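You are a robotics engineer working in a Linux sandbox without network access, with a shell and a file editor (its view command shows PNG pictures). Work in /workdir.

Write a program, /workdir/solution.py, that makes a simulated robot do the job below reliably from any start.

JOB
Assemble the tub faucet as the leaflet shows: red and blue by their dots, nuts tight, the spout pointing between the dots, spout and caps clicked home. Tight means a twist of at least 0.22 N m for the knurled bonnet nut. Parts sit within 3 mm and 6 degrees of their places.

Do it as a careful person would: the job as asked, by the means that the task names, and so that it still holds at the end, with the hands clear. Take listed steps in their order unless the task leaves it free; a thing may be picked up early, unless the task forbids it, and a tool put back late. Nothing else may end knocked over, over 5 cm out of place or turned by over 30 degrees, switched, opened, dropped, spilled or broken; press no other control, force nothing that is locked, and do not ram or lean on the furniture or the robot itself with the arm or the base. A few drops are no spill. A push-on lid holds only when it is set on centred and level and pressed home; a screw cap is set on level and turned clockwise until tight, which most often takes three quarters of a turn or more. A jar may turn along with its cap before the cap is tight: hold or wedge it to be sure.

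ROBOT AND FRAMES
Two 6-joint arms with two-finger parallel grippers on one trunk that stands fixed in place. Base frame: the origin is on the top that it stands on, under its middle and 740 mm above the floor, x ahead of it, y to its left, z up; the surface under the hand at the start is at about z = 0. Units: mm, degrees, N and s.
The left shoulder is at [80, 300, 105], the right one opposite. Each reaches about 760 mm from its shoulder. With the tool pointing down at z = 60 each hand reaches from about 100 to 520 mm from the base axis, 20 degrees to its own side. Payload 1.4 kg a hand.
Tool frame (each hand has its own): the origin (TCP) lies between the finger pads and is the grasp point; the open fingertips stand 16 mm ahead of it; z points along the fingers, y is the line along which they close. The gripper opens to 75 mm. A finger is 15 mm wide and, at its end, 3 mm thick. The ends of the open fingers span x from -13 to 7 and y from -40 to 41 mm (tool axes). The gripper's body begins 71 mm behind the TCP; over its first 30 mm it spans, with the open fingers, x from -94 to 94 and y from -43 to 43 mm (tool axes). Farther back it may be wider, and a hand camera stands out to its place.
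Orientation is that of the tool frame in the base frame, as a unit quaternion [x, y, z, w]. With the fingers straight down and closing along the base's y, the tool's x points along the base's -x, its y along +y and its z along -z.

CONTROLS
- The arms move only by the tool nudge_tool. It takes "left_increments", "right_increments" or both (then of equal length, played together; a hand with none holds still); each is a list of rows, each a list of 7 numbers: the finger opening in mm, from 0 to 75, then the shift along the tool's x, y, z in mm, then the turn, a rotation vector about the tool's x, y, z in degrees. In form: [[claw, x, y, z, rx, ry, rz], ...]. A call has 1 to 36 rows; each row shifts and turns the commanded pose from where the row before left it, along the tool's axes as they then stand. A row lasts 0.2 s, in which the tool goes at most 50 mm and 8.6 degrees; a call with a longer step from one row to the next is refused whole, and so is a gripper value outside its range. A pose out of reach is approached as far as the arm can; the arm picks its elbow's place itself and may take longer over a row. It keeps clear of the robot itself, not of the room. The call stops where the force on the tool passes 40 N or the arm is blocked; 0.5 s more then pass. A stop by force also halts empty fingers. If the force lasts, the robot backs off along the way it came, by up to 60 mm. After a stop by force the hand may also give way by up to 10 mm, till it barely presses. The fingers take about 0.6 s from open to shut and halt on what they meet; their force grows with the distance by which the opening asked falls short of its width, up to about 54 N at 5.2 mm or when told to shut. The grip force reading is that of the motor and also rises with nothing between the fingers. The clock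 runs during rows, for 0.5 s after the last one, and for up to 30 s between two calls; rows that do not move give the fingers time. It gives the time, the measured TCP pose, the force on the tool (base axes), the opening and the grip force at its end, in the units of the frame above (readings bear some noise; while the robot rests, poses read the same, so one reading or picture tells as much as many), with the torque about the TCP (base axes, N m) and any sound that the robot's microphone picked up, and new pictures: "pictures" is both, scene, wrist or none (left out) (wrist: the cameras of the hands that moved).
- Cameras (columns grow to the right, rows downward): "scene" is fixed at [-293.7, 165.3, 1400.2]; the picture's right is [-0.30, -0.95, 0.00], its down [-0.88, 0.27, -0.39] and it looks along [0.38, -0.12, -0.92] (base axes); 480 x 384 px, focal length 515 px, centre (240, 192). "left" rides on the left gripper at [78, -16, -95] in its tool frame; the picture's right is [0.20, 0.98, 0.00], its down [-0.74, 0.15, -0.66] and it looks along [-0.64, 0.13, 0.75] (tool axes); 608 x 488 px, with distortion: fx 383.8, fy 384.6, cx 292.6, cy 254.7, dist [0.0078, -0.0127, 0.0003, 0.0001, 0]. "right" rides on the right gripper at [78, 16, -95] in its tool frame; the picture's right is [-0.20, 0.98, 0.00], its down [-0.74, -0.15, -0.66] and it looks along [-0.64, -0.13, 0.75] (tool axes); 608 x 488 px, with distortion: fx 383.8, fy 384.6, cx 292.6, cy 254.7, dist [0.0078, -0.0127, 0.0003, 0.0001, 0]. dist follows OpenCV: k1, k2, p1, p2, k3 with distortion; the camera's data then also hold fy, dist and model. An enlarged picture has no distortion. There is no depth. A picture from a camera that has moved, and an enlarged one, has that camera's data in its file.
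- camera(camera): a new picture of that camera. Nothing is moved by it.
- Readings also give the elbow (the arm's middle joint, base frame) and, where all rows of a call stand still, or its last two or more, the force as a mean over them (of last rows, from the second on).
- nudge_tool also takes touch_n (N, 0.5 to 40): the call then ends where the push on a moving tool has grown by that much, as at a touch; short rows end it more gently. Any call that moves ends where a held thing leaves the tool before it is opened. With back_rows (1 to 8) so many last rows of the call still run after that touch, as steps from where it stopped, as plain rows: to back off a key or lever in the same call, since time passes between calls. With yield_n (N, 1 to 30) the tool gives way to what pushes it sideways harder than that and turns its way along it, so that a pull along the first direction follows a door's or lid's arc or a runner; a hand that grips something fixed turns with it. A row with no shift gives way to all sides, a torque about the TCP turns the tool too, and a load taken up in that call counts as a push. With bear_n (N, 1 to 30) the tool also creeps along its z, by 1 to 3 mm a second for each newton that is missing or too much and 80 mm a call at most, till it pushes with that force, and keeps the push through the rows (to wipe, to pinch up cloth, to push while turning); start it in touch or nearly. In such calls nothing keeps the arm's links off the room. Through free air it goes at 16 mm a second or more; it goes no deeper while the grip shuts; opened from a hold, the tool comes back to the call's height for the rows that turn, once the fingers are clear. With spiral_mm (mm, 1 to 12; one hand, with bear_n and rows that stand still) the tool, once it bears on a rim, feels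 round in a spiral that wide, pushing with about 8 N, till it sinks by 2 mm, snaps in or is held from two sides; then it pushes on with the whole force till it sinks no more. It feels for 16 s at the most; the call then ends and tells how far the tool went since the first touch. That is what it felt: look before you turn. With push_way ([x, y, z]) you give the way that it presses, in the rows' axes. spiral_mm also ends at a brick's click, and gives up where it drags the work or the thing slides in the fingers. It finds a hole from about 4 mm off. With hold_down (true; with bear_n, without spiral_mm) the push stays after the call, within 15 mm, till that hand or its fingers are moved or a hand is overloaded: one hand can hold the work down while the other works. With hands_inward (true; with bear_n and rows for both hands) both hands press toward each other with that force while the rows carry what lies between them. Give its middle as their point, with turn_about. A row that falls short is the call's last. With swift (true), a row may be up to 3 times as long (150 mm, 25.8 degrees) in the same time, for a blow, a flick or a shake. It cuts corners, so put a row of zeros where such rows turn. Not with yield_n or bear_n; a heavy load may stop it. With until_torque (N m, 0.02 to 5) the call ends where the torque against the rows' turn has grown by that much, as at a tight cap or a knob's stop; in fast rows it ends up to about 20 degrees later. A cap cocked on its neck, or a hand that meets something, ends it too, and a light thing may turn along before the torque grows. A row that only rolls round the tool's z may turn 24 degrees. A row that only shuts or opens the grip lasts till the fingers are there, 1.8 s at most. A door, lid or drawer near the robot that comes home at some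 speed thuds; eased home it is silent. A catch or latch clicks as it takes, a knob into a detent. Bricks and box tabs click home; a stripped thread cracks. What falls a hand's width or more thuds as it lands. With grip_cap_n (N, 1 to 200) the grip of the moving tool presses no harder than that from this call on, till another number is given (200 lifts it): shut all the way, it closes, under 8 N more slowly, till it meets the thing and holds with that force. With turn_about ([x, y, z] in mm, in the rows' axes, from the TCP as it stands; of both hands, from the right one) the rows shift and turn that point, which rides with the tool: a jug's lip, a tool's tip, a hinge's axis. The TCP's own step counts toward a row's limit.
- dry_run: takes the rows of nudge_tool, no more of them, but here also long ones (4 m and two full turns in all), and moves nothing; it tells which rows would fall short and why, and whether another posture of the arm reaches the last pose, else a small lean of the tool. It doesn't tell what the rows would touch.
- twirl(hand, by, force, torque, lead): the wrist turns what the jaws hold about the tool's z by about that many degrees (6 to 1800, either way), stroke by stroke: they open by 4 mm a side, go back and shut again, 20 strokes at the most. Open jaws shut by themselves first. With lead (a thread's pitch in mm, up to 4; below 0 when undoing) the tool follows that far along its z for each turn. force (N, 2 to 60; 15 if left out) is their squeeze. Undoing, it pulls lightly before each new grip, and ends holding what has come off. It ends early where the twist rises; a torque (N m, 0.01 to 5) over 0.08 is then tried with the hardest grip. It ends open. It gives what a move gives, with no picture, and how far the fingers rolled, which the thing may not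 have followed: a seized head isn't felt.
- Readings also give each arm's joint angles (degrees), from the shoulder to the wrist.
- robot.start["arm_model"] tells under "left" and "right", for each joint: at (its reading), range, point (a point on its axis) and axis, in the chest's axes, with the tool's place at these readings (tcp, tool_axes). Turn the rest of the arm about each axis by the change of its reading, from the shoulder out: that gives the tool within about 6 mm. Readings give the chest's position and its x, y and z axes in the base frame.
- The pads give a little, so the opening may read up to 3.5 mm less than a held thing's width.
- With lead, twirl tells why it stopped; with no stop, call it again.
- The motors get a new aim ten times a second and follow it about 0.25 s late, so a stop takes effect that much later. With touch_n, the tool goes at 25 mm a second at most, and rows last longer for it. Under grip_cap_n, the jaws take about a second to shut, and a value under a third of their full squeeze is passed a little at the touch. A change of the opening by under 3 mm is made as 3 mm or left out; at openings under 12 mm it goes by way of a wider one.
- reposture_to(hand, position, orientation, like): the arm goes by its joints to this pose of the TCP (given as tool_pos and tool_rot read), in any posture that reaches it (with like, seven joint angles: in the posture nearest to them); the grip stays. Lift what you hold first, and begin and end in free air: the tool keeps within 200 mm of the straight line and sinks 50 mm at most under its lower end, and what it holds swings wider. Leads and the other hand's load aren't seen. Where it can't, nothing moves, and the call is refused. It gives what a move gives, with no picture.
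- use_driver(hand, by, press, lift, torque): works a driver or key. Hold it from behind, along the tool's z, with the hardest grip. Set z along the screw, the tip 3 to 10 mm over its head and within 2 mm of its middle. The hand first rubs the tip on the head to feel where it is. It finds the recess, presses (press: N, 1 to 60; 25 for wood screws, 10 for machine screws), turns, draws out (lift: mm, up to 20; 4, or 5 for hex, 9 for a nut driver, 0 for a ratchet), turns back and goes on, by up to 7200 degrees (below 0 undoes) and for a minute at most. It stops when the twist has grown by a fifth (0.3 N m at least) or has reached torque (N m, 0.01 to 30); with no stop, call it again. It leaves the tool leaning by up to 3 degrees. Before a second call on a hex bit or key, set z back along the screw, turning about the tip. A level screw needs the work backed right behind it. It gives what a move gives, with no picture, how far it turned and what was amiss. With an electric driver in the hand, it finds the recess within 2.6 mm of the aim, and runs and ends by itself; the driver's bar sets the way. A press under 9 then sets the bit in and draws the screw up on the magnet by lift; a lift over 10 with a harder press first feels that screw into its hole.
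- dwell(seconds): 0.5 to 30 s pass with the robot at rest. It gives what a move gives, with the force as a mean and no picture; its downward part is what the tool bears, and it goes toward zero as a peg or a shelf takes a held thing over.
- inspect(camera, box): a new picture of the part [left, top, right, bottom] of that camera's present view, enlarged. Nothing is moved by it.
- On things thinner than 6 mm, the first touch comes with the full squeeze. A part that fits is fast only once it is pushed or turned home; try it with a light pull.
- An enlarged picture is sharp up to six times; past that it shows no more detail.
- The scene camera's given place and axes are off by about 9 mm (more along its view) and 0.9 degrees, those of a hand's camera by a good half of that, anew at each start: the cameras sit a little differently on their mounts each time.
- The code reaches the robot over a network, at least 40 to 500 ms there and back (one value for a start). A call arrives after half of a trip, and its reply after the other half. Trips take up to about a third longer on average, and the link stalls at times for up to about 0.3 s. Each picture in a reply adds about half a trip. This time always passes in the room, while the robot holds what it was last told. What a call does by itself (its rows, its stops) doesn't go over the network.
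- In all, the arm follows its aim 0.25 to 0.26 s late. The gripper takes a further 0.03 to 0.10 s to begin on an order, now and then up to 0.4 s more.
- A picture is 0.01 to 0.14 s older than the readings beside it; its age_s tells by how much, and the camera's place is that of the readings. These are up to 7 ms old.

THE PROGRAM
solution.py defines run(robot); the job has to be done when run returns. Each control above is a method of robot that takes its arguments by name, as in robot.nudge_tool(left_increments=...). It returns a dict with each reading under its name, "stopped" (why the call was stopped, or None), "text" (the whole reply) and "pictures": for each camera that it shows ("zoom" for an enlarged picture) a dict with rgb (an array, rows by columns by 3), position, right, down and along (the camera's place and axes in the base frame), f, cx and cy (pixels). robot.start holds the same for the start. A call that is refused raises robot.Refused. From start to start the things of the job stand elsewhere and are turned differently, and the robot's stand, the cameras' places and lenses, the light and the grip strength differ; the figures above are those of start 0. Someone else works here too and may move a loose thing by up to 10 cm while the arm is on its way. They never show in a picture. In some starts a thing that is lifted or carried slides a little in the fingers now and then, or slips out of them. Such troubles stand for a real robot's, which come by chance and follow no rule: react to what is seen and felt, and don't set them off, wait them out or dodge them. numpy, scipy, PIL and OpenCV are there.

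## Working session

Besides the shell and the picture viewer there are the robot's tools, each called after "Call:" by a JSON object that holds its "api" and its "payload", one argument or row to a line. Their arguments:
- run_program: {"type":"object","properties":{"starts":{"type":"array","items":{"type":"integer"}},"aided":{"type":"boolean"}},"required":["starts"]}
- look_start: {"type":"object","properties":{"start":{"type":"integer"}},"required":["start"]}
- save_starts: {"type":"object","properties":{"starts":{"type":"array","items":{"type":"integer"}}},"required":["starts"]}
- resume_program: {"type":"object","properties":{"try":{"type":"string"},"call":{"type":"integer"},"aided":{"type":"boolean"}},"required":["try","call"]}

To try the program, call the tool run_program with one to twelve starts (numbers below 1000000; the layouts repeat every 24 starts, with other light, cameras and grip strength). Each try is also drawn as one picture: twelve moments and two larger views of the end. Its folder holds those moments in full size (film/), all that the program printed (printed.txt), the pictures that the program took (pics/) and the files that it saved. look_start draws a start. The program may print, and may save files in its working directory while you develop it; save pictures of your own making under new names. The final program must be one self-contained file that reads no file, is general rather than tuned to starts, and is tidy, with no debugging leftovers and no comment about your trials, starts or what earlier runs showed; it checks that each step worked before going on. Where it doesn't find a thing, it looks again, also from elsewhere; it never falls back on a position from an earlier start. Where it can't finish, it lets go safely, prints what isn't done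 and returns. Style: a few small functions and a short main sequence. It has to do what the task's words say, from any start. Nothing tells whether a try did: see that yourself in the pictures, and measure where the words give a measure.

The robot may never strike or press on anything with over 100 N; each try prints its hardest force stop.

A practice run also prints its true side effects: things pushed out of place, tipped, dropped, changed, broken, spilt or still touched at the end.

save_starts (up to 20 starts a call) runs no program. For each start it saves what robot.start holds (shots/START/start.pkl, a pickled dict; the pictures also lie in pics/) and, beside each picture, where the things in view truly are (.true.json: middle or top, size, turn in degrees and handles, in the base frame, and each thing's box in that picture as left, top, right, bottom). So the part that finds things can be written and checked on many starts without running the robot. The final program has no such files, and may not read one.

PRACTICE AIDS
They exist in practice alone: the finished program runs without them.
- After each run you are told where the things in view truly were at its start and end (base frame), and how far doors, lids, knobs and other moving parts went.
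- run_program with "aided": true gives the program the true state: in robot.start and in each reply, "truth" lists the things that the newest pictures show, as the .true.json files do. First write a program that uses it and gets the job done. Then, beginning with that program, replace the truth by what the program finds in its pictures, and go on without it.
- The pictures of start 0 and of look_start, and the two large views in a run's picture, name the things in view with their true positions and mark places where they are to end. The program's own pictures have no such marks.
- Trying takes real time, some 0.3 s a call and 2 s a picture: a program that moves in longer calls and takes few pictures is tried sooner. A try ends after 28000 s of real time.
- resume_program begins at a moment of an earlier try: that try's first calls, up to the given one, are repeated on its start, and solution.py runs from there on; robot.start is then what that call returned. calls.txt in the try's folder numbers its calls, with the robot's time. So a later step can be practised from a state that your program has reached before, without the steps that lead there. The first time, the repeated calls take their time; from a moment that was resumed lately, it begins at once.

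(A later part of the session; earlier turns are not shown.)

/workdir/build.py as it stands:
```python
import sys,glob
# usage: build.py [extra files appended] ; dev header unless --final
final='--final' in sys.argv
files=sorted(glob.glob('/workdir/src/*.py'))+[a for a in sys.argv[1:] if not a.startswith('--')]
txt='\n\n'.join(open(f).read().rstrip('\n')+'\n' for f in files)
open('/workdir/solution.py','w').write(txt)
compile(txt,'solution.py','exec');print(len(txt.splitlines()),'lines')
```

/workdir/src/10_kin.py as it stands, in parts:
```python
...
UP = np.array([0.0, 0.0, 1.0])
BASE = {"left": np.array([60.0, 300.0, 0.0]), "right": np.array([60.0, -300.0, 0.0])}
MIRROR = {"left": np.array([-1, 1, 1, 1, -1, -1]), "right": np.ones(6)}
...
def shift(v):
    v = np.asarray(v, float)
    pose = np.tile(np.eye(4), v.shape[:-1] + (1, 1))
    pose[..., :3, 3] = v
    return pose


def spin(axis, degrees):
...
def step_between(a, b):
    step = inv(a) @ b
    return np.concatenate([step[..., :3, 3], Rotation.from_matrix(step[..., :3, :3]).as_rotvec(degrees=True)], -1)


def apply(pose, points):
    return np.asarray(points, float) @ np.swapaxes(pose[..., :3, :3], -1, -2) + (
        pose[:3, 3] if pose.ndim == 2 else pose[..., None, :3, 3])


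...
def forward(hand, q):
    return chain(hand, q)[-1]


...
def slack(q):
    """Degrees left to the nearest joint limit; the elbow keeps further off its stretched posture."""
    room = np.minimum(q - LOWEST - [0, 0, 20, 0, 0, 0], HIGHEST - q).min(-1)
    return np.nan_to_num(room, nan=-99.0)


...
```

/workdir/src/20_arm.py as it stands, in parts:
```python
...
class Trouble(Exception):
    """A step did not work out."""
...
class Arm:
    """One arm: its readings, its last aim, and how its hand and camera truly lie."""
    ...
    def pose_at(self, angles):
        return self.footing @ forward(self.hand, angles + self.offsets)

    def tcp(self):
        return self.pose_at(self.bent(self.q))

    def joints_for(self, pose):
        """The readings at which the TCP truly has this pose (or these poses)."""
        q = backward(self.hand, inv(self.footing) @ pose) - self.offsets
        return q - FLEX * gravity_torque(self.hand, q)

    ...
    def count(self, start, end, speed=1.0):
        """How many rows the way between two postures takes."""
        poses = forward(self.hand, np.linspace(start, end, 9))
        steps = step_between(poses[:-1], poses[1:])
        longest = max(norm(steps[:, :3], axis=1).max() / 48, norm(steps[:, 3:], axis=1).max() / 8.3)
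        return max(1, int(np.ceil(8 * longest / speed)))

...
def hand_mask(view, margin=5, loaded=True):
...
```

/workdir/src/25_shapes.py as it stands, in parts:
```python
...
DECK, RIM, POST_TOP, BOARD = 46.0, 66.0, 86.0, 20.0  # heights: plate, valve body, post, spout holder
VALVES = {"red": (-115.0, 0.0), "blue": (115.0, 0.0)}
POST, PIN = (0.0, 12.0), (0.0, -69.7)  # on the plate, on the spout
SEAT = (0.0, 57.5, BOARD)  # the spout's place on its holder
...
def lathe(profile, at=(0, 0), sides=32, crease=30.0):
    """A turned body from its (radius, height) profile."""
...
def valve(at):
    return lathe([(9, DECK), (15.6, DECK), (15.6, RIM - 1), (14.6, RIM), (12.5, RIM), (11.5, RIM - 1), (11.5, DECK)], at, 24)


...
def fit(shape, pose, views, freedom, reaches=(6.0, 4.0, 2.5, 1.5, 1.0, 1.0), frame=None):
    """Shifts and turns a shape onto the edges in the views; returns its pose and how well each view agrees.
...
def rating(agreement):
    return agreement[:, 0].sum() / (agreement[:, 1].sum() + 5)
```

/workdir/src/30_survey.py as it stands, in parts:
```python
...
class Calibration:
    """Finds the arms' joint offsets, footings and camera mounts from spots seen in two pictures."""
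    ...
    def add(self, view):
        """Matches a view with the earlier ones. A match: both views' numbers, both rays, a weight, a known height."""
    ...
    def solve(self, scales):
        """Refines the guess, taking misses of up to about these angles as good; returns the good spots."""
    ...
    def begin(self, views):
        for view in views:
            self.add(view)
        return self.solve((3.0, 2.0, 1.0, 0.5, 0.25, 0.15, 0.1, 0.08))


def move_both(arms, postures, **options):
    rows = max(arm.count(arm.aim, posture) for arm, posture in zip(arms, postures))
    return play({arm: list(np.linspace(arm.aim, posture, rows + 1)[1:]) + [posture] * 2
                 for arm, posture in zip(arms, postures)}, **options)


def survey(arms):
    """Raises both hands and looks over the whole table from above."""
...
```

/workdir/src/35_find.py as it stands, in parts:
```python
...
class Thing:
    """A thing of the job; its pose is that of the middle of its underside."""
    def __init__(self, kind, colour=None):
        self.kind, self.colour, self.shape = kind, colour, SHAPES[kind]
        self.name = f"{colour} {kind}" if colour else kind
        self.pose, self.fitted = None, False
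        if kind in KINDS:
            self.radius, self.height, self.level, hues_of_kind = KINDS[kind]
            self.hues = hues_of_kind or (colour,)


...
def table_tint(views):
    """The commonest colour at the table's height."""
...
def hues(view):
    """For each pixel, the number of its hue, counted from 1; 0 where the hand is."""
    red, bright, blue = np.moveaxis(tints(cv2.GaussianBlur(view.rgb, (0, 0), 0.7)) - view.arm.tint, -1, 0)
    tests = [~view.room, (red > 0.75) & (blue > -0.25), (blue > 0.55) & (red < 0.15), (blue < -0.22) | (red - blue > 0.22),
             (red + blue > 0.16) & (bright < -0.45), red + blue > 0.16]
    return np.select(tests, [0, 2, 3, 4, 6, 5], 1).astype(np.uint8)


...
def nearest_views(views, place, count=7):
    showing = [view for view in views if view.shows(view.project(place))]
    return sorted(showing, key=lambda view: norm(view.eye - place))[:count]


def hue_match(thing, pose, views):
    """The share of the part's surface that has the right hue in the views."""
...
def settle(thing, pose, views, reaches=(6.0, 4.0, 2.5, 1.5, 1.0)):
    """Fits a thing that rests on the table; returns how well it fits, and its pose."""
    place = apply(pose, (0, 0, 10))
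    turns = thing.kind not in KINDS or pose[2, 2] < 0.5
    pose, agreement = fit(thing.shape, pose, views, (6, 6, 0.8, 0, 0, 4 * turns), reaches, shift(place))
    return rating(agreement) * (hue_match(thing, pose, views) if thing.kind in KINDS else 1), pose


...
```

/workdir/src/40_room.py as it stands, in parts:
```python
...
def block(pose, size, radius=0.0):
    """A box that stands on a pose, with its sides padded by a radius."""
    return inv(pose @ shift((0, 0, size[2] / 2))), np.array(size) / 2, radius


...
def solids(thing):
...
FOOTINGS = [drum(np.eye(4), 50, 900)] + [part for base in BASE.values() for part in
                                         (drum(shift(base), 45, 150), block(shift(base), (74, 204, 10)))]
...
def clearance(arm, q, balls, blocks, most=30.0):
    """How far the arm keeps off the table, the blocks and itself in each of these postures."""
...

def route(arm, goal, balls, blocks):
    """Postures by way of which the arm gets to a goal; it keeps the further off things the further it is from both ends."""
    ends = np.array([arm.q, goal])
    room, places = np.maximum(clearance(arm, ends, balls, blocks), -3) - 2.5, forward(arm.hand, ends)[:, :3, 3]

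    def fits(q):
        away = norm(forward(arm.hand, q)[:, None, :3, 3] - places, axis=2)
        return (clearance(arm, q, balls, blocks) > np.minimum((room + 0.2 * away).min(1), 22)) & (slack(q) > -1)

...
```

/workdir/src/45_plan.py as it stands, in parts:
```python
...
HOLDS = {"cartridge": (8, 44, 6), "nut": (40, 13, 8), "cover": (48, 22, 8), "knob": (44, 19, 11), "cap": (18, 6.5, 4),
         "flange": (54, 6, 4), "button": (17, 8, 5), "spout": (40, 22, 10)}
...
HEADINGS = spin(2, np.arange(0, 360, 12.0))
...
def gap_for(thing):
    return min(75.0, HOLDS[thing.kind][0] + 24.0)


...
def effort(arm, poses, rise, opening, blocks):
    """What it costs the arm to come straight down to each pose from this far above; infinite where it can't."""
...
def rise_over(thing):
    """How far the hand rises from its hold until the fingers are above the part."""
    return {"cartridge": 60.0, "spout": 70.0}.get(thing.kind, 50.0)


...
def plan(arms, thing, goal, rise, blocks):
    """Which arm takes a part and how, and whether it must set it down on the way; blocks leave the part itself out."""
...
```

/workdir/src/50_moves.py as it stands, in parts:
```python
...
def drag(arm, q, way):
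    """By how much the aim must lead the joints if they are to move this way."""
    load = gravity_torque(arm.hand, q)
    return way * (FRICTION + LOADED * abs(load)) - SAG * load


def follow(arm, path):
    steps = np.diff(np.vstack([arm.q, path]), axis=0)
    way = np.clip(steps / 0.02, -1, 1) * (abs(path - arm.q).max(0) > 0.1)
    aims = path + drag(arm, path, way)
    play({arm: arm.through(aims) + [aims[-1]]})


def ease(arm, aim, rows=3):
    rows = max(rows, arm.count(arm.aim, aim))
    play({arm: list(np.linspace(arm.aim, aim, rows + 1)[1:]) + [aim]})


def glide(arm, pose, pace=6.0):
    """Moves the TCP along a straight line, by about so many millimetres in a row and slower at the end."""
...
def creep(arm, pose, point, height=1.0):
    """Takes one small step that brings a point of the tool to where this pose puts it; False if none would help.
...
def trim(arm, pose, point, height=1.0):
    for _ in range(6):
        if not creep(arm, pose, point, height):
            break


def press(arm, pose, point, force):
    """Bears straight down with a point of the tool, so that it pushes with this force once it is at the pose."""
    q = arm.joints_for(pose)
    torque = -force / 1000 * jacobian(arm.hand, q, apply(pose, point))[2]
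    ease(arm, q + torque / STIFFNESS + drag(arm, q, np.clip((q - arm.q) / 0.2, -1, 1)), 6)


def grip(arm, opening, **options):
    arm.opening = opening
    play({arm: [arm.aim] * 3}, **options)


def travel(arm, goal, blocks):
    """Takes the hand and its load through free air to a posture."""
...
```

View /workdir/tmp/b.png

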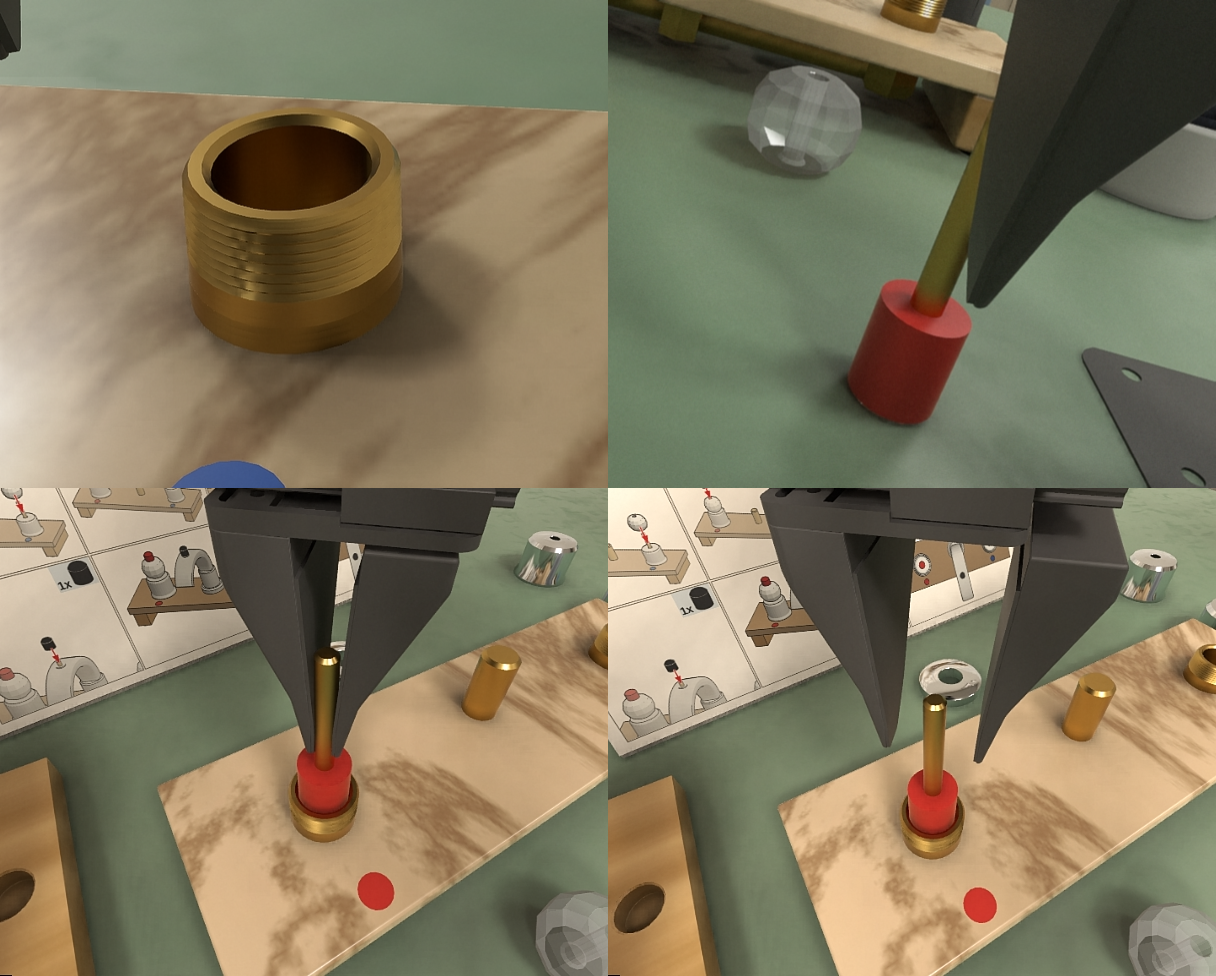

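```bash
cd /workdir && python3 - <<'E'
p='src/40_room.py';s=open(p).read()
a=s.index('def route')
s=s[:a]+'''def stopovers(arm, ends):
    """Postures that may serve on a way between two others: above and behind both ends, and at random between them."""
    poses = arm.pose_at(ends)
    nodes = [arm.joints_for(lifted) for rise in (30, 60, 100) for lifted in
             (shift(rise * UP) @ poses, poses @ shift(-rise * UP), shift(rise * UP) @ poses @ spin(1, -rise / 4))]
    nodes += [ends + np.array(way) * rise for rise in (8, 18, 32) for way in ((0, -1, 0, 0, 0, 0), (0, -1, 0.7, 0, 0, 0))]
    dice = np.random.default_rng(int(abs(ends).sum() * 1000))
    between = ends[0] + dice.uniform(-0.2, 1.2, (150, 1)) * (ends[1] - ends[0]) + [0, -16, -3, -4, 0, 0]
    nodes = np.vstack(nodes + [between + dice.normal(size=(150, 6)) * [14, 12, 14, 14, 10, 25]])
    return nodes[slack(nodes) > 0]


def shortest(nodes, passable):
    """The shortest chain of passable legs from the first node to the second, or None."""
    lengths, checked = norm((nodes[:, None] - nodes) * [1, 1, 1, 0.5, 0.4, 0.2], axis=2) + 12, set()
    for _ in range(300):
        far, before = dijkstra(lengths, indices=0, return_predecessors=True)
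        if np.isinf(far[1]):
            return None
        legs = [(before[1], 1)]
        while legs[0][0]:
            legs.insert(0, (before[legs[0][0]], legs[0][0]))
        for leg in legs:
            if leg not in checked and not passable(*nodes[list(leg)]):
                lengths[leg] = lengths[leg[::-1]] = 0
                break
            checked.add(leg)
        else:
            return [nodes[end] for _, end in legs]


def route(arm, goal, balls, blocks):
    """Postures by way of which the arm gets to a goal; it keeps the further off things the further it is from both ends."""
    ends = np.array([arm.q, goal])
    room, places = clearance(arm, ends, balls, blocks) - 2.5, forward(arm.hand, ends)[:, :3, 3]

    def free(q):
        away = norm(forward(arm.hand, q)[:, None, :3, 3] - places, axis=2)
        return clearance(arm, q, balls, blocks) > np.minimum((room + growth * np.maximum(away - grace, 0)).min(1), margin)

    def passable(start, end):
        return free(np.linspace(start, end, 3 * arm.count(start, end) + 4)).all()

    for margin, growth, grace in ((24, 0.25, 0), (20, 0.25, 55), (10, 0.1, 90)):
        if passable(*ends):
            return [goal]
        nodes = stopovers(arm, ends)
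        way = shortest(np.vstack([ends, nodes[free(nodes)][:60]]), passable)
        if way:
            return way
    raise Trouble(f"the {arm.hand} arm finds no free way")
'''
open(p,'w').write(s)
E
cat > src/60_hands.py <<'E'
# ---------------------------------------------------------------- taking and placing

PARKED = np.array([-32.0, -32, 92, 75, 0, 0])


class Bench:
    """What is known of the table, and the two arms that work on it."""

    def __init__(self, robot):
        self.arms = [Arm(robot, hand) for hand in BASE]
        self.arms[0].other, self.arms[1].other = self.arms[::-1]
        self.calibration = Calibration(self.arms)
        self.things = [Thing(kind, colour) for kind in ("cartridge", "nut", "cover", "knob", "cap") for colour in VALVES]
        self.things += [Thing(kind) for kind in ("flange", "spout", "button", "holder", "plate")]
        self.plate, self.fixed = self.things[-1], list(FOOTINGS)

    def thing(self, kind, colour=None):
        return next(thing for thing in self.things if (thing.kind, thing.colour) == (kind, colour))

    def blocks(self, without=None):
        return self.fixed + [solid for thing in self.things if thing is not without and thing.pose is not None
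                             for solid in solids(thing)]


def park(bench, arm):
    posture = PARKED * MIRROR[arm.hand]
    if abs(arm.q - posture).max() > 4:
        travel(arm, posture, bench.blocks())


def go(bench, arm, pose):
    park(bench, arm.other)
    travel(arm, arm.joints_for(pose), bench.blocks())


def look(arm):
    view = arm.view(arm.robot.camera(camera=arm.hand)["pictures"][arm.hand])
    view.hues = hues(view)
    return view


def study_plate(bench, arm, count=5):
    """Looks at the plate from close by, in postures that differ as much as they can."""
    places = shift(apply(bench.plate.pose, [(x, 0, z) for x in (-115, 0, 115) for z in (115, 150)]))
    poses = (places[:, None, None] @ HEADINGS[::2, None] @ spin(1, [190, 175, 160, 140])).reshape(-1, 4, 4)
    poses = poses[effort(arm, poses, 10, 60, bench.blocks()) < 2.5]
    postures, chosen = arm.joints_for(poses) * [1, 1, 1, 1, 1, 0.4], [0]
    while len(poses) and len(chosen) <= count:
        chosen.append(norm(postures[:, None] - postures[chosen], axis=2).min(1).argmax())
    for k in sorted(set(chosen[1:]), key=lambda k: postures[k, 5]):
        go(bench, arm, poses[k])
        bench.calibration.add(look(arm))


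def hold_point(thing):
    return apply(thing.hold, (0, 0, HOLDS[thing.kind][1]))


def see_hold(arm, view):
    """Measures how the part lies in the fingers."""
    thing, room = arm.held, view.room
    view.room = hand_mask(view, 3, loaded=False)
    pose, agreement = fit(thing.shape, view.tcp @ thing.hold, [view], (2.5, 1.5, 2.5, 1, 3, 1), (4, 2.5, 1.5, 1, 0.7), view.tcp)
    view.room, thing.hold = room, inv(view.tcp) @ pose
    return rating(agreement)


def take(bench, arm, thing, way):
    """Picks a part up with this grip."""
    above = shift(rise_over(thing) * UP)
    arm.opening = gap_for(thing)
    go(bench, arm, above @ thing.pose @ way)
    _, thing.pose = settle(thing, thing.pose, [look(arm)])
    pose, tips = thing.pose @ way, (2, 0, 10)
    glide(arm, shift(2 * UP) @ pose)
    trim(arm, pose, tips, 0.6)
    grip(arm, 0.0)
    thing.hold, thing.pose, arm.held = inv(arm.tcp()) @ thing.pose, None, thing
    glide(arm, above @ arm.tcp(), 8)
    see_hold(arm, look(arm))


def carry_over(bench, arm, goal, rise):
    """Holds the part this far above a goal; returns the part's pose at the goal, with the heading that suits the arm."""
    thing = arm.held
    seats = goal @ (HEADINGS[:1] if thing.kind == "spout" else HEADINGS)
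    costs = effort(arm, seats @ inv(thing.hold), rise, gap_for(thing), bench.blocks())
    seat = seats[costs.argmin()]
    go(bench, arm, shift(rise * UP) @ seat @ inv(thing.hold))
    return seat


def let_go(arm, pose):
    thing = arm.held
    ease(arm, arm.q + drag(arm, arm.q, 0))
    grip(arm, gap_for(thing))
    thing.pose, arm.held = pose, None
    glide(arm, shift(25 * UP) @ arm.tcp())


def fetch(bench, thing, goal, rise):
    """Gets a part into the hand that can bring it to its goal; returns that arm."""
    for _ in range(3):
        arm, way, spot, _ = plan(bench.arms, thing, goal, rise, bench.blocks(thing))
        take(bench, arm, thing, way)
        if spot is None:
            return arm
        seat = carry_over(bench, arm, spot, rise_over(thing))
        glide(arm, shift(-UP) @ seat @ inv(thing.hold))
        let_go(arm, seat)
E
cat > dev.py <<'E'
import pickle,time,os,traceback
np.set_printoptions(precision=1,suppress=True,linewidth=200)
def log(*a): print(*a,file=open('log.txt','a'))
class Spy:
    def __init__(s,r): s.r=r;s.start=r.start;s.Refused=r.Refused;s.n=0;s.truth={};s.now=[];s.see(r.start)
    def see(s,o):
        if o.get('truth'): s.now=o['truth']
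        for t in o.get('truth') or []: s.truth[(t['name'],tuple(t['centre']))]=t
    def __getattr__(s,k):
        def f(**kw):
            o=getattr(s.r,k)(**kw);s.n+=1;s.see(o)
            odd=[l for l in o['text'].split('\n') if not l.startswith(('left_','right_','time','chest','taken','left joints','right joints'))]
            if odd: log('   !',s.n,k,odd)
            return o
        return f
KIND={'valve cartridge':'cartridge','valve cover':'cover','crystal knob':'knob','spout flange':'flange','knurled bonnet nut':'nut','index cap':'cap','diverter button':'button','arched spout':'spout','spout holder':'holder','faucet deck plate':'plate'}
def state(a,tag,want=None):
    r=a.reply;T=a.tcp();P=T@a.held.hold if a.held else T
    log(f'  [{a.robot.n}] {tag}',P[:3,3],'' if want is None else f'miss {P[:3,3]-want[:3,3]}','lead',a.aim-a.q,'F',r[a.hand+'_wrist_force'],r[a.hand+'_wrist_torque'][2],'w',a.width)
def near_truth(rb,kind,p):
    c=[t for t in rb.now if KIND.get(t['name'])==kind]
    if not c: return None
    t=min(c,key=lambda t:norm(np.array(t['centre'])-p));return t['centre'],t['foot_top_z'],t['tilt'],t['yaw']
def save(b,tag):
    rb=b.arms[0].robot
    pickle.dump((rb.n,b.calibration.guess,[(a.aim,a.opening,a.tint) for a in b.arms],[(t.pose,t.fitted) for t in b.things],b.fixed),open(f'{tag}.pkl','wb'));log('SAVED',tag,rb.n,'t',b.arms[0].reply['time'],'cpu',round(time.process_time()))
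def truth_things(b,views):
    rb=b.arms[0].robot
    for t in rb.truth.values():
        k=KIND.get(t['name']);T=shift(np.array(t['centre'])*[1,1,0])@spin(2,t['yaw'])
        if k:
            c=[th for th in b.things if th.kind==k and th.pose is None]
            if not c: continue
            th=max(c,key=lambda th:hue_match(th,T,nearest_views(views,T[:3,3]))) if k in('cap','cartridge') else c[0];th.pose=T@shift(SEAT) if k=='spout' else T
        elif t['name']=='leaflet': b.fixed.append(block(T@shift((0,-96,0))@spin(0,-20)@shift((0,30,0)),(420,60,280)))
E
cat > exp_a.py <<'E'
def run(robot):
    rb=Spy(robot);b=Bench(rb);arms=b.arms
    views=survey(arms);b.calibration.begin(views)
    for a in arms: a.tint=table_tint([v for v in views if v.arm is a]);a.opening=60.
    for v in views: v.hues=hues(v)
    truth_things(b,views);plate=b.plate
    move_both(arms,[PARKED*MIRROR[a.hand] for a in arms])
    for a in arms: study_plate(b,a)
    g=b.calibration.guess.copy();b.calibration.solve((0.4,0.2,0.12,0.08));log('cal change',(b.calibration.guess-g)*np.tile(Calibration.SPREAD,2))
    p,ag=fit(plate.shape,plate.pose,b.calibration.views[22:],(3,3,1,0,0,1));log('plate',step_between(plate.pose,p),rating(ag));plate.pose=p
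    save(b,'found')
    def insert(th,goal,entry,target,forces=(8,16,24)):
        rise=entry-goal[2,3]+14;log(th.name);a=fetch(b,th,goal,rise);seat=carry_over(b,a,goal,rise);state(a,f'over {a.hand} lean {np.degrees(np.arccos(-a.tcp()[2,2])):.0f}')
        v=look(a);r=see_hold(a,v);log('  inhand',round(r,2),apply(v.tcp@th.hold,(0,0,0)),near_truth(rb,th.kind,goal[:3,3]))
        sh,pose=target;p,ag=fit(sh,pose,[v],(2,2,1,0,0,0),(4,2.5,1.5,1,0.7),shift(pose[:3,3]));d=p[:3,3]-pose[:3,3];log('  target',round(rating(ag),2),d)
        seat=shift(d*[1,1,0])@seat;at=lambda z:shift((z-goal[2,3])*UP)@seat;tool=lambda z:at(z)@inv(th.hold);pt=th.hold[:3,3]
        glide(a,tool(entry+4));n=rb.n;trim(a,tool(entry+3),pt,1.5);state(a,f'trim{rb.n-n}',at(entry+3))
        for z in(entry-1,entry-5): creep(a,tool(z),pt);state(a,'creep',at(z))
        glide(a,tool(goal[2,3]),4);state(a,'seat',seat)
        if (a.tcp()@th.hold)[2,3]<entry-3:
          for f in forces:
            T=a.tcp();press(a,shift(-UP)@T,pt,f);state(a,f'press{f}',seat);look(a);log('    truth',near_truth(rb,th.kind,goal[:3,3]))
        z=(a.tcp()@th.hold)[2,3];let_go(a,at(z));look(a);log('  truth after',near_truth(rb,th.kind,goal[:3,3]),goal[:3,3]);return a
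    def screw(nut):
        way=HEADINGS@shift((0,0,13))@spin(1,180)@shift((-2,0,-8));base=shift(nut.pose[:3,3]);best=None
        for a in arms:
            ok=np.isfinite(effort(a,base@way,9,56,b.blocks()));log('  feasible',a.hand,ok.astype(int))
            for k in range(len(ok)):
                n=0
                while n<16 and ok[(k-n)%len(ok)]: n+=1
                if best is None or n>best[0]: best=(n,a,k)
        n,a,k=best;a.opening=56.;turn=lambda d,z=0:shift(z*UP)@base@spin(2,-d)@way[k];span=(n-1)*12
        go(b,a,turn(0,10));glide(a,turn(0));trim(a,turn(0),(2,0,8));total=0
        for s in range(7):
            grip(a,0.,grip_cap_n=15);state(a,'shut')
            for d in np.linspace(0,span,3)[:-1]:
                follow(a,a.joints_for(np.array([turn(x) for x in np.arange(d+6,d+span/2+1,6)])));total+=span/2;state(a,f'turn {total}',turn(d+span/2))
                look(a);log('    truth',near_truth(rb,'nut',base[:3,3]),near_truth(rb,'plate',base[:3,3]))
                tight=(a.aim-a.q)[5]>2.8 or (a.aim-a.q)[5]<-2.8
                if tight: break
            ease(a,a.q+drag(a,a.q,0));grip(a,56.,grip_cap_n=200)
            if tight: break
            follow(a,a.joints_for(np.array([turn(x) for x in np.arange(span-7,-1,-7)]+[turn(0)])));trim(a,turn(0),(2,0,8))
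        glide(a,shift(15*UP)@a.tcp());nut.pose[2,3]=58
    P=lambda at,z:plate.pose@shift((*at,z))
    try:
        for col,at in VALVES.items(): insert(b.thing('cartridge',col),P(at,50),RIM,(valve((0,0)),P(at,0)));save(b,col)
        C={col:b.thing('cartridge',col) for col in VALVES}
        for col,at in VALVES.items(): insert(b.thing('nut',col),P(at,62),C[col].pose[2,3]+81,(C[col].shape,C[col].pose),(5,));save(b,'nut'+col);screw(b.thing('nut',col));save(b,'tight'+col)
        for col,at in VALVES.items(): insert(b.thing('cover',col),P(at,46),C[col].pose[2,3]+81,(C[col].shape,C[col].pose),(8,));save(b,'cover'+col)
        for col,at in VALVES.items(): insert(b.thing('knob',col),P(at,87),C[col].pose[2,3]+81,(C[col].shape,C[col].pose));save(b,'knob'+col)
        for col,at in VALVES.items(): k=b.thing('knob',col);insert(b.thing('cap',col),P(at,121),C[col].pose[2,3]+81,(k.shape,k.pose));save(b,'cap'+col)
        post=lathe([(5, DECK), (10, DECK), (10, POST_TOP - 2.5), (7.5, POST_TOP), (1, POST_TOP)])
        insert(b.thing('flange'),P(POST,46),POST_TOP,(post,P(POST,0)),(5,));save(b,'flange')
        sp=b.thing('spout');insert(sp,P(POST,57),POST_TOP,(post,P(POST,0)));save(b,'spout')
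        insert(b.thing('button'),sp.pose@shift((*PIN,110)),sp.pose[2,3]+120.5,(sp.shape,sp.pose));save(b,'button')
        for a in arms: park(b,a)
    except Exception: log(traceback.format_exc())
E
sed -i 's/self.name = f"{colour} {kind}" if colour else kind/self.name = f"{colour} {kind}" if colour else kind/' src/35_find.py; python3 build.py dev.py exp_a.py
```

```text
1188 lines
```

Call:
{"api": "run_program", "payload": {
  "starts": [3,7,11],
  "aided": true
}}

```text
start 3: the program ran to its end; ended at 422 s after 168 calls; force stops 0; side effects: tf cartridge0 is still touched; picture: runs/013_start3/film.png
truly, at the start (base frame, mm): faucet deck plate middle [330.0, 0.0, 43.0], turned -90.0 degrees; valve cover middle [484.0, -262.0, 21.0], turned 39.0 degrees; crystal knob middle [187.0, -170.0, 18.0], turned 117.0 degrees; valve cartridge middle [546.0, 341.0, 41.0], turned 9.0 degrees; valve cover middle [377.0, -239.0, 21.0], turned -168.0 degrees; crystal knob middle [226.0, 37.0, 18.0], turned 52.0 degrees; spout flange middle [459.0, 18.0, 6.0], turned -121.0 degrees; index cap middle [381.0, -426.0, 7.0], turned -72.0 degrees; knurled bonnet nut middle [249.0, -338.0, 11.0], turned -70.0 degrees; index cap middle [343.0, -334.0, 7.0], turned 123.0 degrees; arched spout middle [372.0, 330.0, 80.0], turned -90.0 degrees; diverter button middle [58.0, 95.0, 9.0], turned 144.0 degrees; spout holder middle [373.0, 330.0, 44.0], turned -90.0 degrees; leaflet middle [627.0, 71.0, 133.0], turned -85.0 degrees
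truly, at the end (base frame, mm): faucet deck plate middle [330.0, 0.0, 43.0], turned -90.0 degrees; valve cartridge middle [331.0, 116.0, 93.0], turned 39.0 degrees; crystal knob middle [187.0, -170.0, 18.0], turned 117.0 degrees; valve cartridge middle [330.0, -114.0, 91.0], turned -76.0 degrees; valve cover middle [377.0, -239.0, 21.0], turned -168.0 degrees; crystal knob middle [226.0, 37.0, 18.0], turned 52.0 degrees; spout flange middle [459.0, 18.0, 6.0], turned -121.0 degrees; knurled bonnet nut middle [157.0, -241.0, 11.0], turned 70.0 degrees; index cap middle [381.0, -426.0, 7.0], turned -72.0 degrees; knurled bonnet nut middle [330.0, 115.0, 73.0], turned 55.0 degrees; index cap middle [343.0, -334.0, 7.0], turned 123.0 degrees; arched spout middle [372.0, 330.0, 80.0], turned -90.0 degrees; diverter button middle [58.0, 95.0, 9.0], turned 144.0 degrees; spout holder middle [373.0, 330.0, 44.0], turned -90.0 degrees; leaflet middle [627.0, 71.0, 133.0], turned -85.0 degrees

start 7: the program ran to its end; ended at 501 s after 215 calls; force stops 0; side effects: none; picture: runs/013_start7/film.png
truly, at the start (base frame, mm): faucet deck plate middle [305.0, 210.0, 43.0], turned -89.0 degrees; valve cartridge middle [192.0, 208.0, 41.0], turned -2.0 degrees; valve cover middle [66.0, 143.0, 21.0], turned 3.0 degrees; crystal knob middle [432.0, 140.0, 18.0], turned 79.0 degrees; valve cartridge middle [410.0, 250.0, 41.0], turned -58.0 degrees; valve cover middle [468.0, -278.0, 21.0], turned -169.0 degrees; crystal knob middle [258.0, -159.0, 18.0], turned 126.0 degrees; knurled bonnet nut middle [165.0, 11.0, 11.0], turned 1.0 degrees; index cap middle [273.0, -92.0, 7.0], turned 164.0 degrees; knurled bonnet nut middle [392.0, -180.0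, 11.0], turned -138.0 degrees; index cap middle [444.0, -30.0, 7.0], turned -111.0 degrees; arched spout middle [409.0, 526.0, 80.0], turned -99.0 degrees; diverter button middle [143.0, 95.0, 9.0], turned -1.0 degrees; spout holder middle [409.0, 526.0, 44.0], turned -99.0 degrees; leaflet middle [612.0, 132.0, 133.0], turned -93.0 degrees
truly, at the end (base frame, mm): faucet deck plate middle [305.0, 210.0, 43.0], turned -89.0 degrees; valve cartridge middle [302.0, 325.0, 90.0], turned 55.0 degrees; valve cover middle [66.0, 143.0, 21.0], turned 3.0 degrees; crystal knob middle [432.0, 140.0, 18.0], turned 79.0 degrees; valve cartridge middle [306.0, 96.0, 91.0], turned -89.0 degrees; valve cover middle [468.0, -278.0, 21.0], turned -169.0 degrees; spout flange middle [624.0, -164.0, 6.0], turned -20.0 degrees; knurled bonnet nut middle [302.0, 325.0, 69.0], turned 65.0 degrees; knurled bonnet nut middle [392.0, -180.0, 11.0], turned -138.0 degrees; index cap middle [444.0, -30.0, 7.0], turned -111.0 degrees; arched spout middle [409.0, 526.0, 80.0], turned -99.0 degrees; diverter button middle [143.0, 95.0, 9.0], turned -1.0 degrees; spout holder middle [409.0, 526.0, 44.0], turned -99.0 degrees; leaflet middle [612.0, 132.0, 133.0], turned -93.0 degrees

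start 11: the program ran to its end; ended at 937 s after 456 calls; force stops 0; side effects: none; picture: runs/013_start11/film.png
truly, at the start (base frame, mm): faucet deck plate middle [283.0, 33.0, 43.0], turned 144.0 degrees; valve cartridge middle [499.0, 180.0, 41.0], turned -99.0 degrees; valve cover middle [189.0, -443.0, 21.0], turned -98.0 degrees; crystal knob middle [424.0, -497.0, 18.0], turned 73.0 degrees; valve cartridge middle [538.0, 473.0, 41.0], turned 33.0 degrees; valve cover middle [365.0, -234.0, 21.0], turned -170.0 degrees; crystal knob middle [139.0, -220.0, 18.0], turned 21.0 degrees; spout flange middle [253.0, -351.0, 6.0], turned -96.0 degrees; knurled bonnet nut middle [274.0, -224.0, 11.0], turned 93.0 degrees; index cap middle [269.0, -451.0, 7.0], turned -61.0 degrees; knurled bonnet nut middle [430.0, -389.0, 11.0], turned 10.0 degrees; index cap middle [315.0, -296.0, 7.0], turned -154.0 degrees; arched spout middle [374.0, 328.0, 80.0], turned -83.0 degrees; spout holder middle [374.0, 328.0, 44.0], turned -83.0 degrees; leaflet middle [639.0, 29.0, 133.0], turned -88.0 degrees
truly, at the end (base frame, mm): faucet deck plate middle [282.0, 33.0, 43.0], turned 144.0 degrees; valve cartridge middle [377.0, -33.0, 91.0], turned -131.0 degrees; valve cover middle [376.0, -34.0, 67.0], turned 73.0 degrees; crystal knob middle [385.0, -33.0, 145.0], turned 143.0 degrees; valve cartridge middle [188.0, 103.0, 91.0], turned 142.0 degrees; valve cover middle [189.0, 102.0, 67.0], turned -131.0 degrees; crystal knob middle [188.0, 104.0, 141.0], turned -24.0 degrees; spout flange middle [253.0, -351.0, 6.0], turned -96.0 degrees; index cap middle [269.0, -451.0, 7.0], turned -61.0 degrees; knurled bonnet nut middle [491.0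, -360.0, 11.0], turned 10.0 degrees; index cap middle [315.0, -296.0, 7.0], turned -154.0 degrees; spout holder middle [374.0, 328.0, 44.0], turned -83.0 degrees
```

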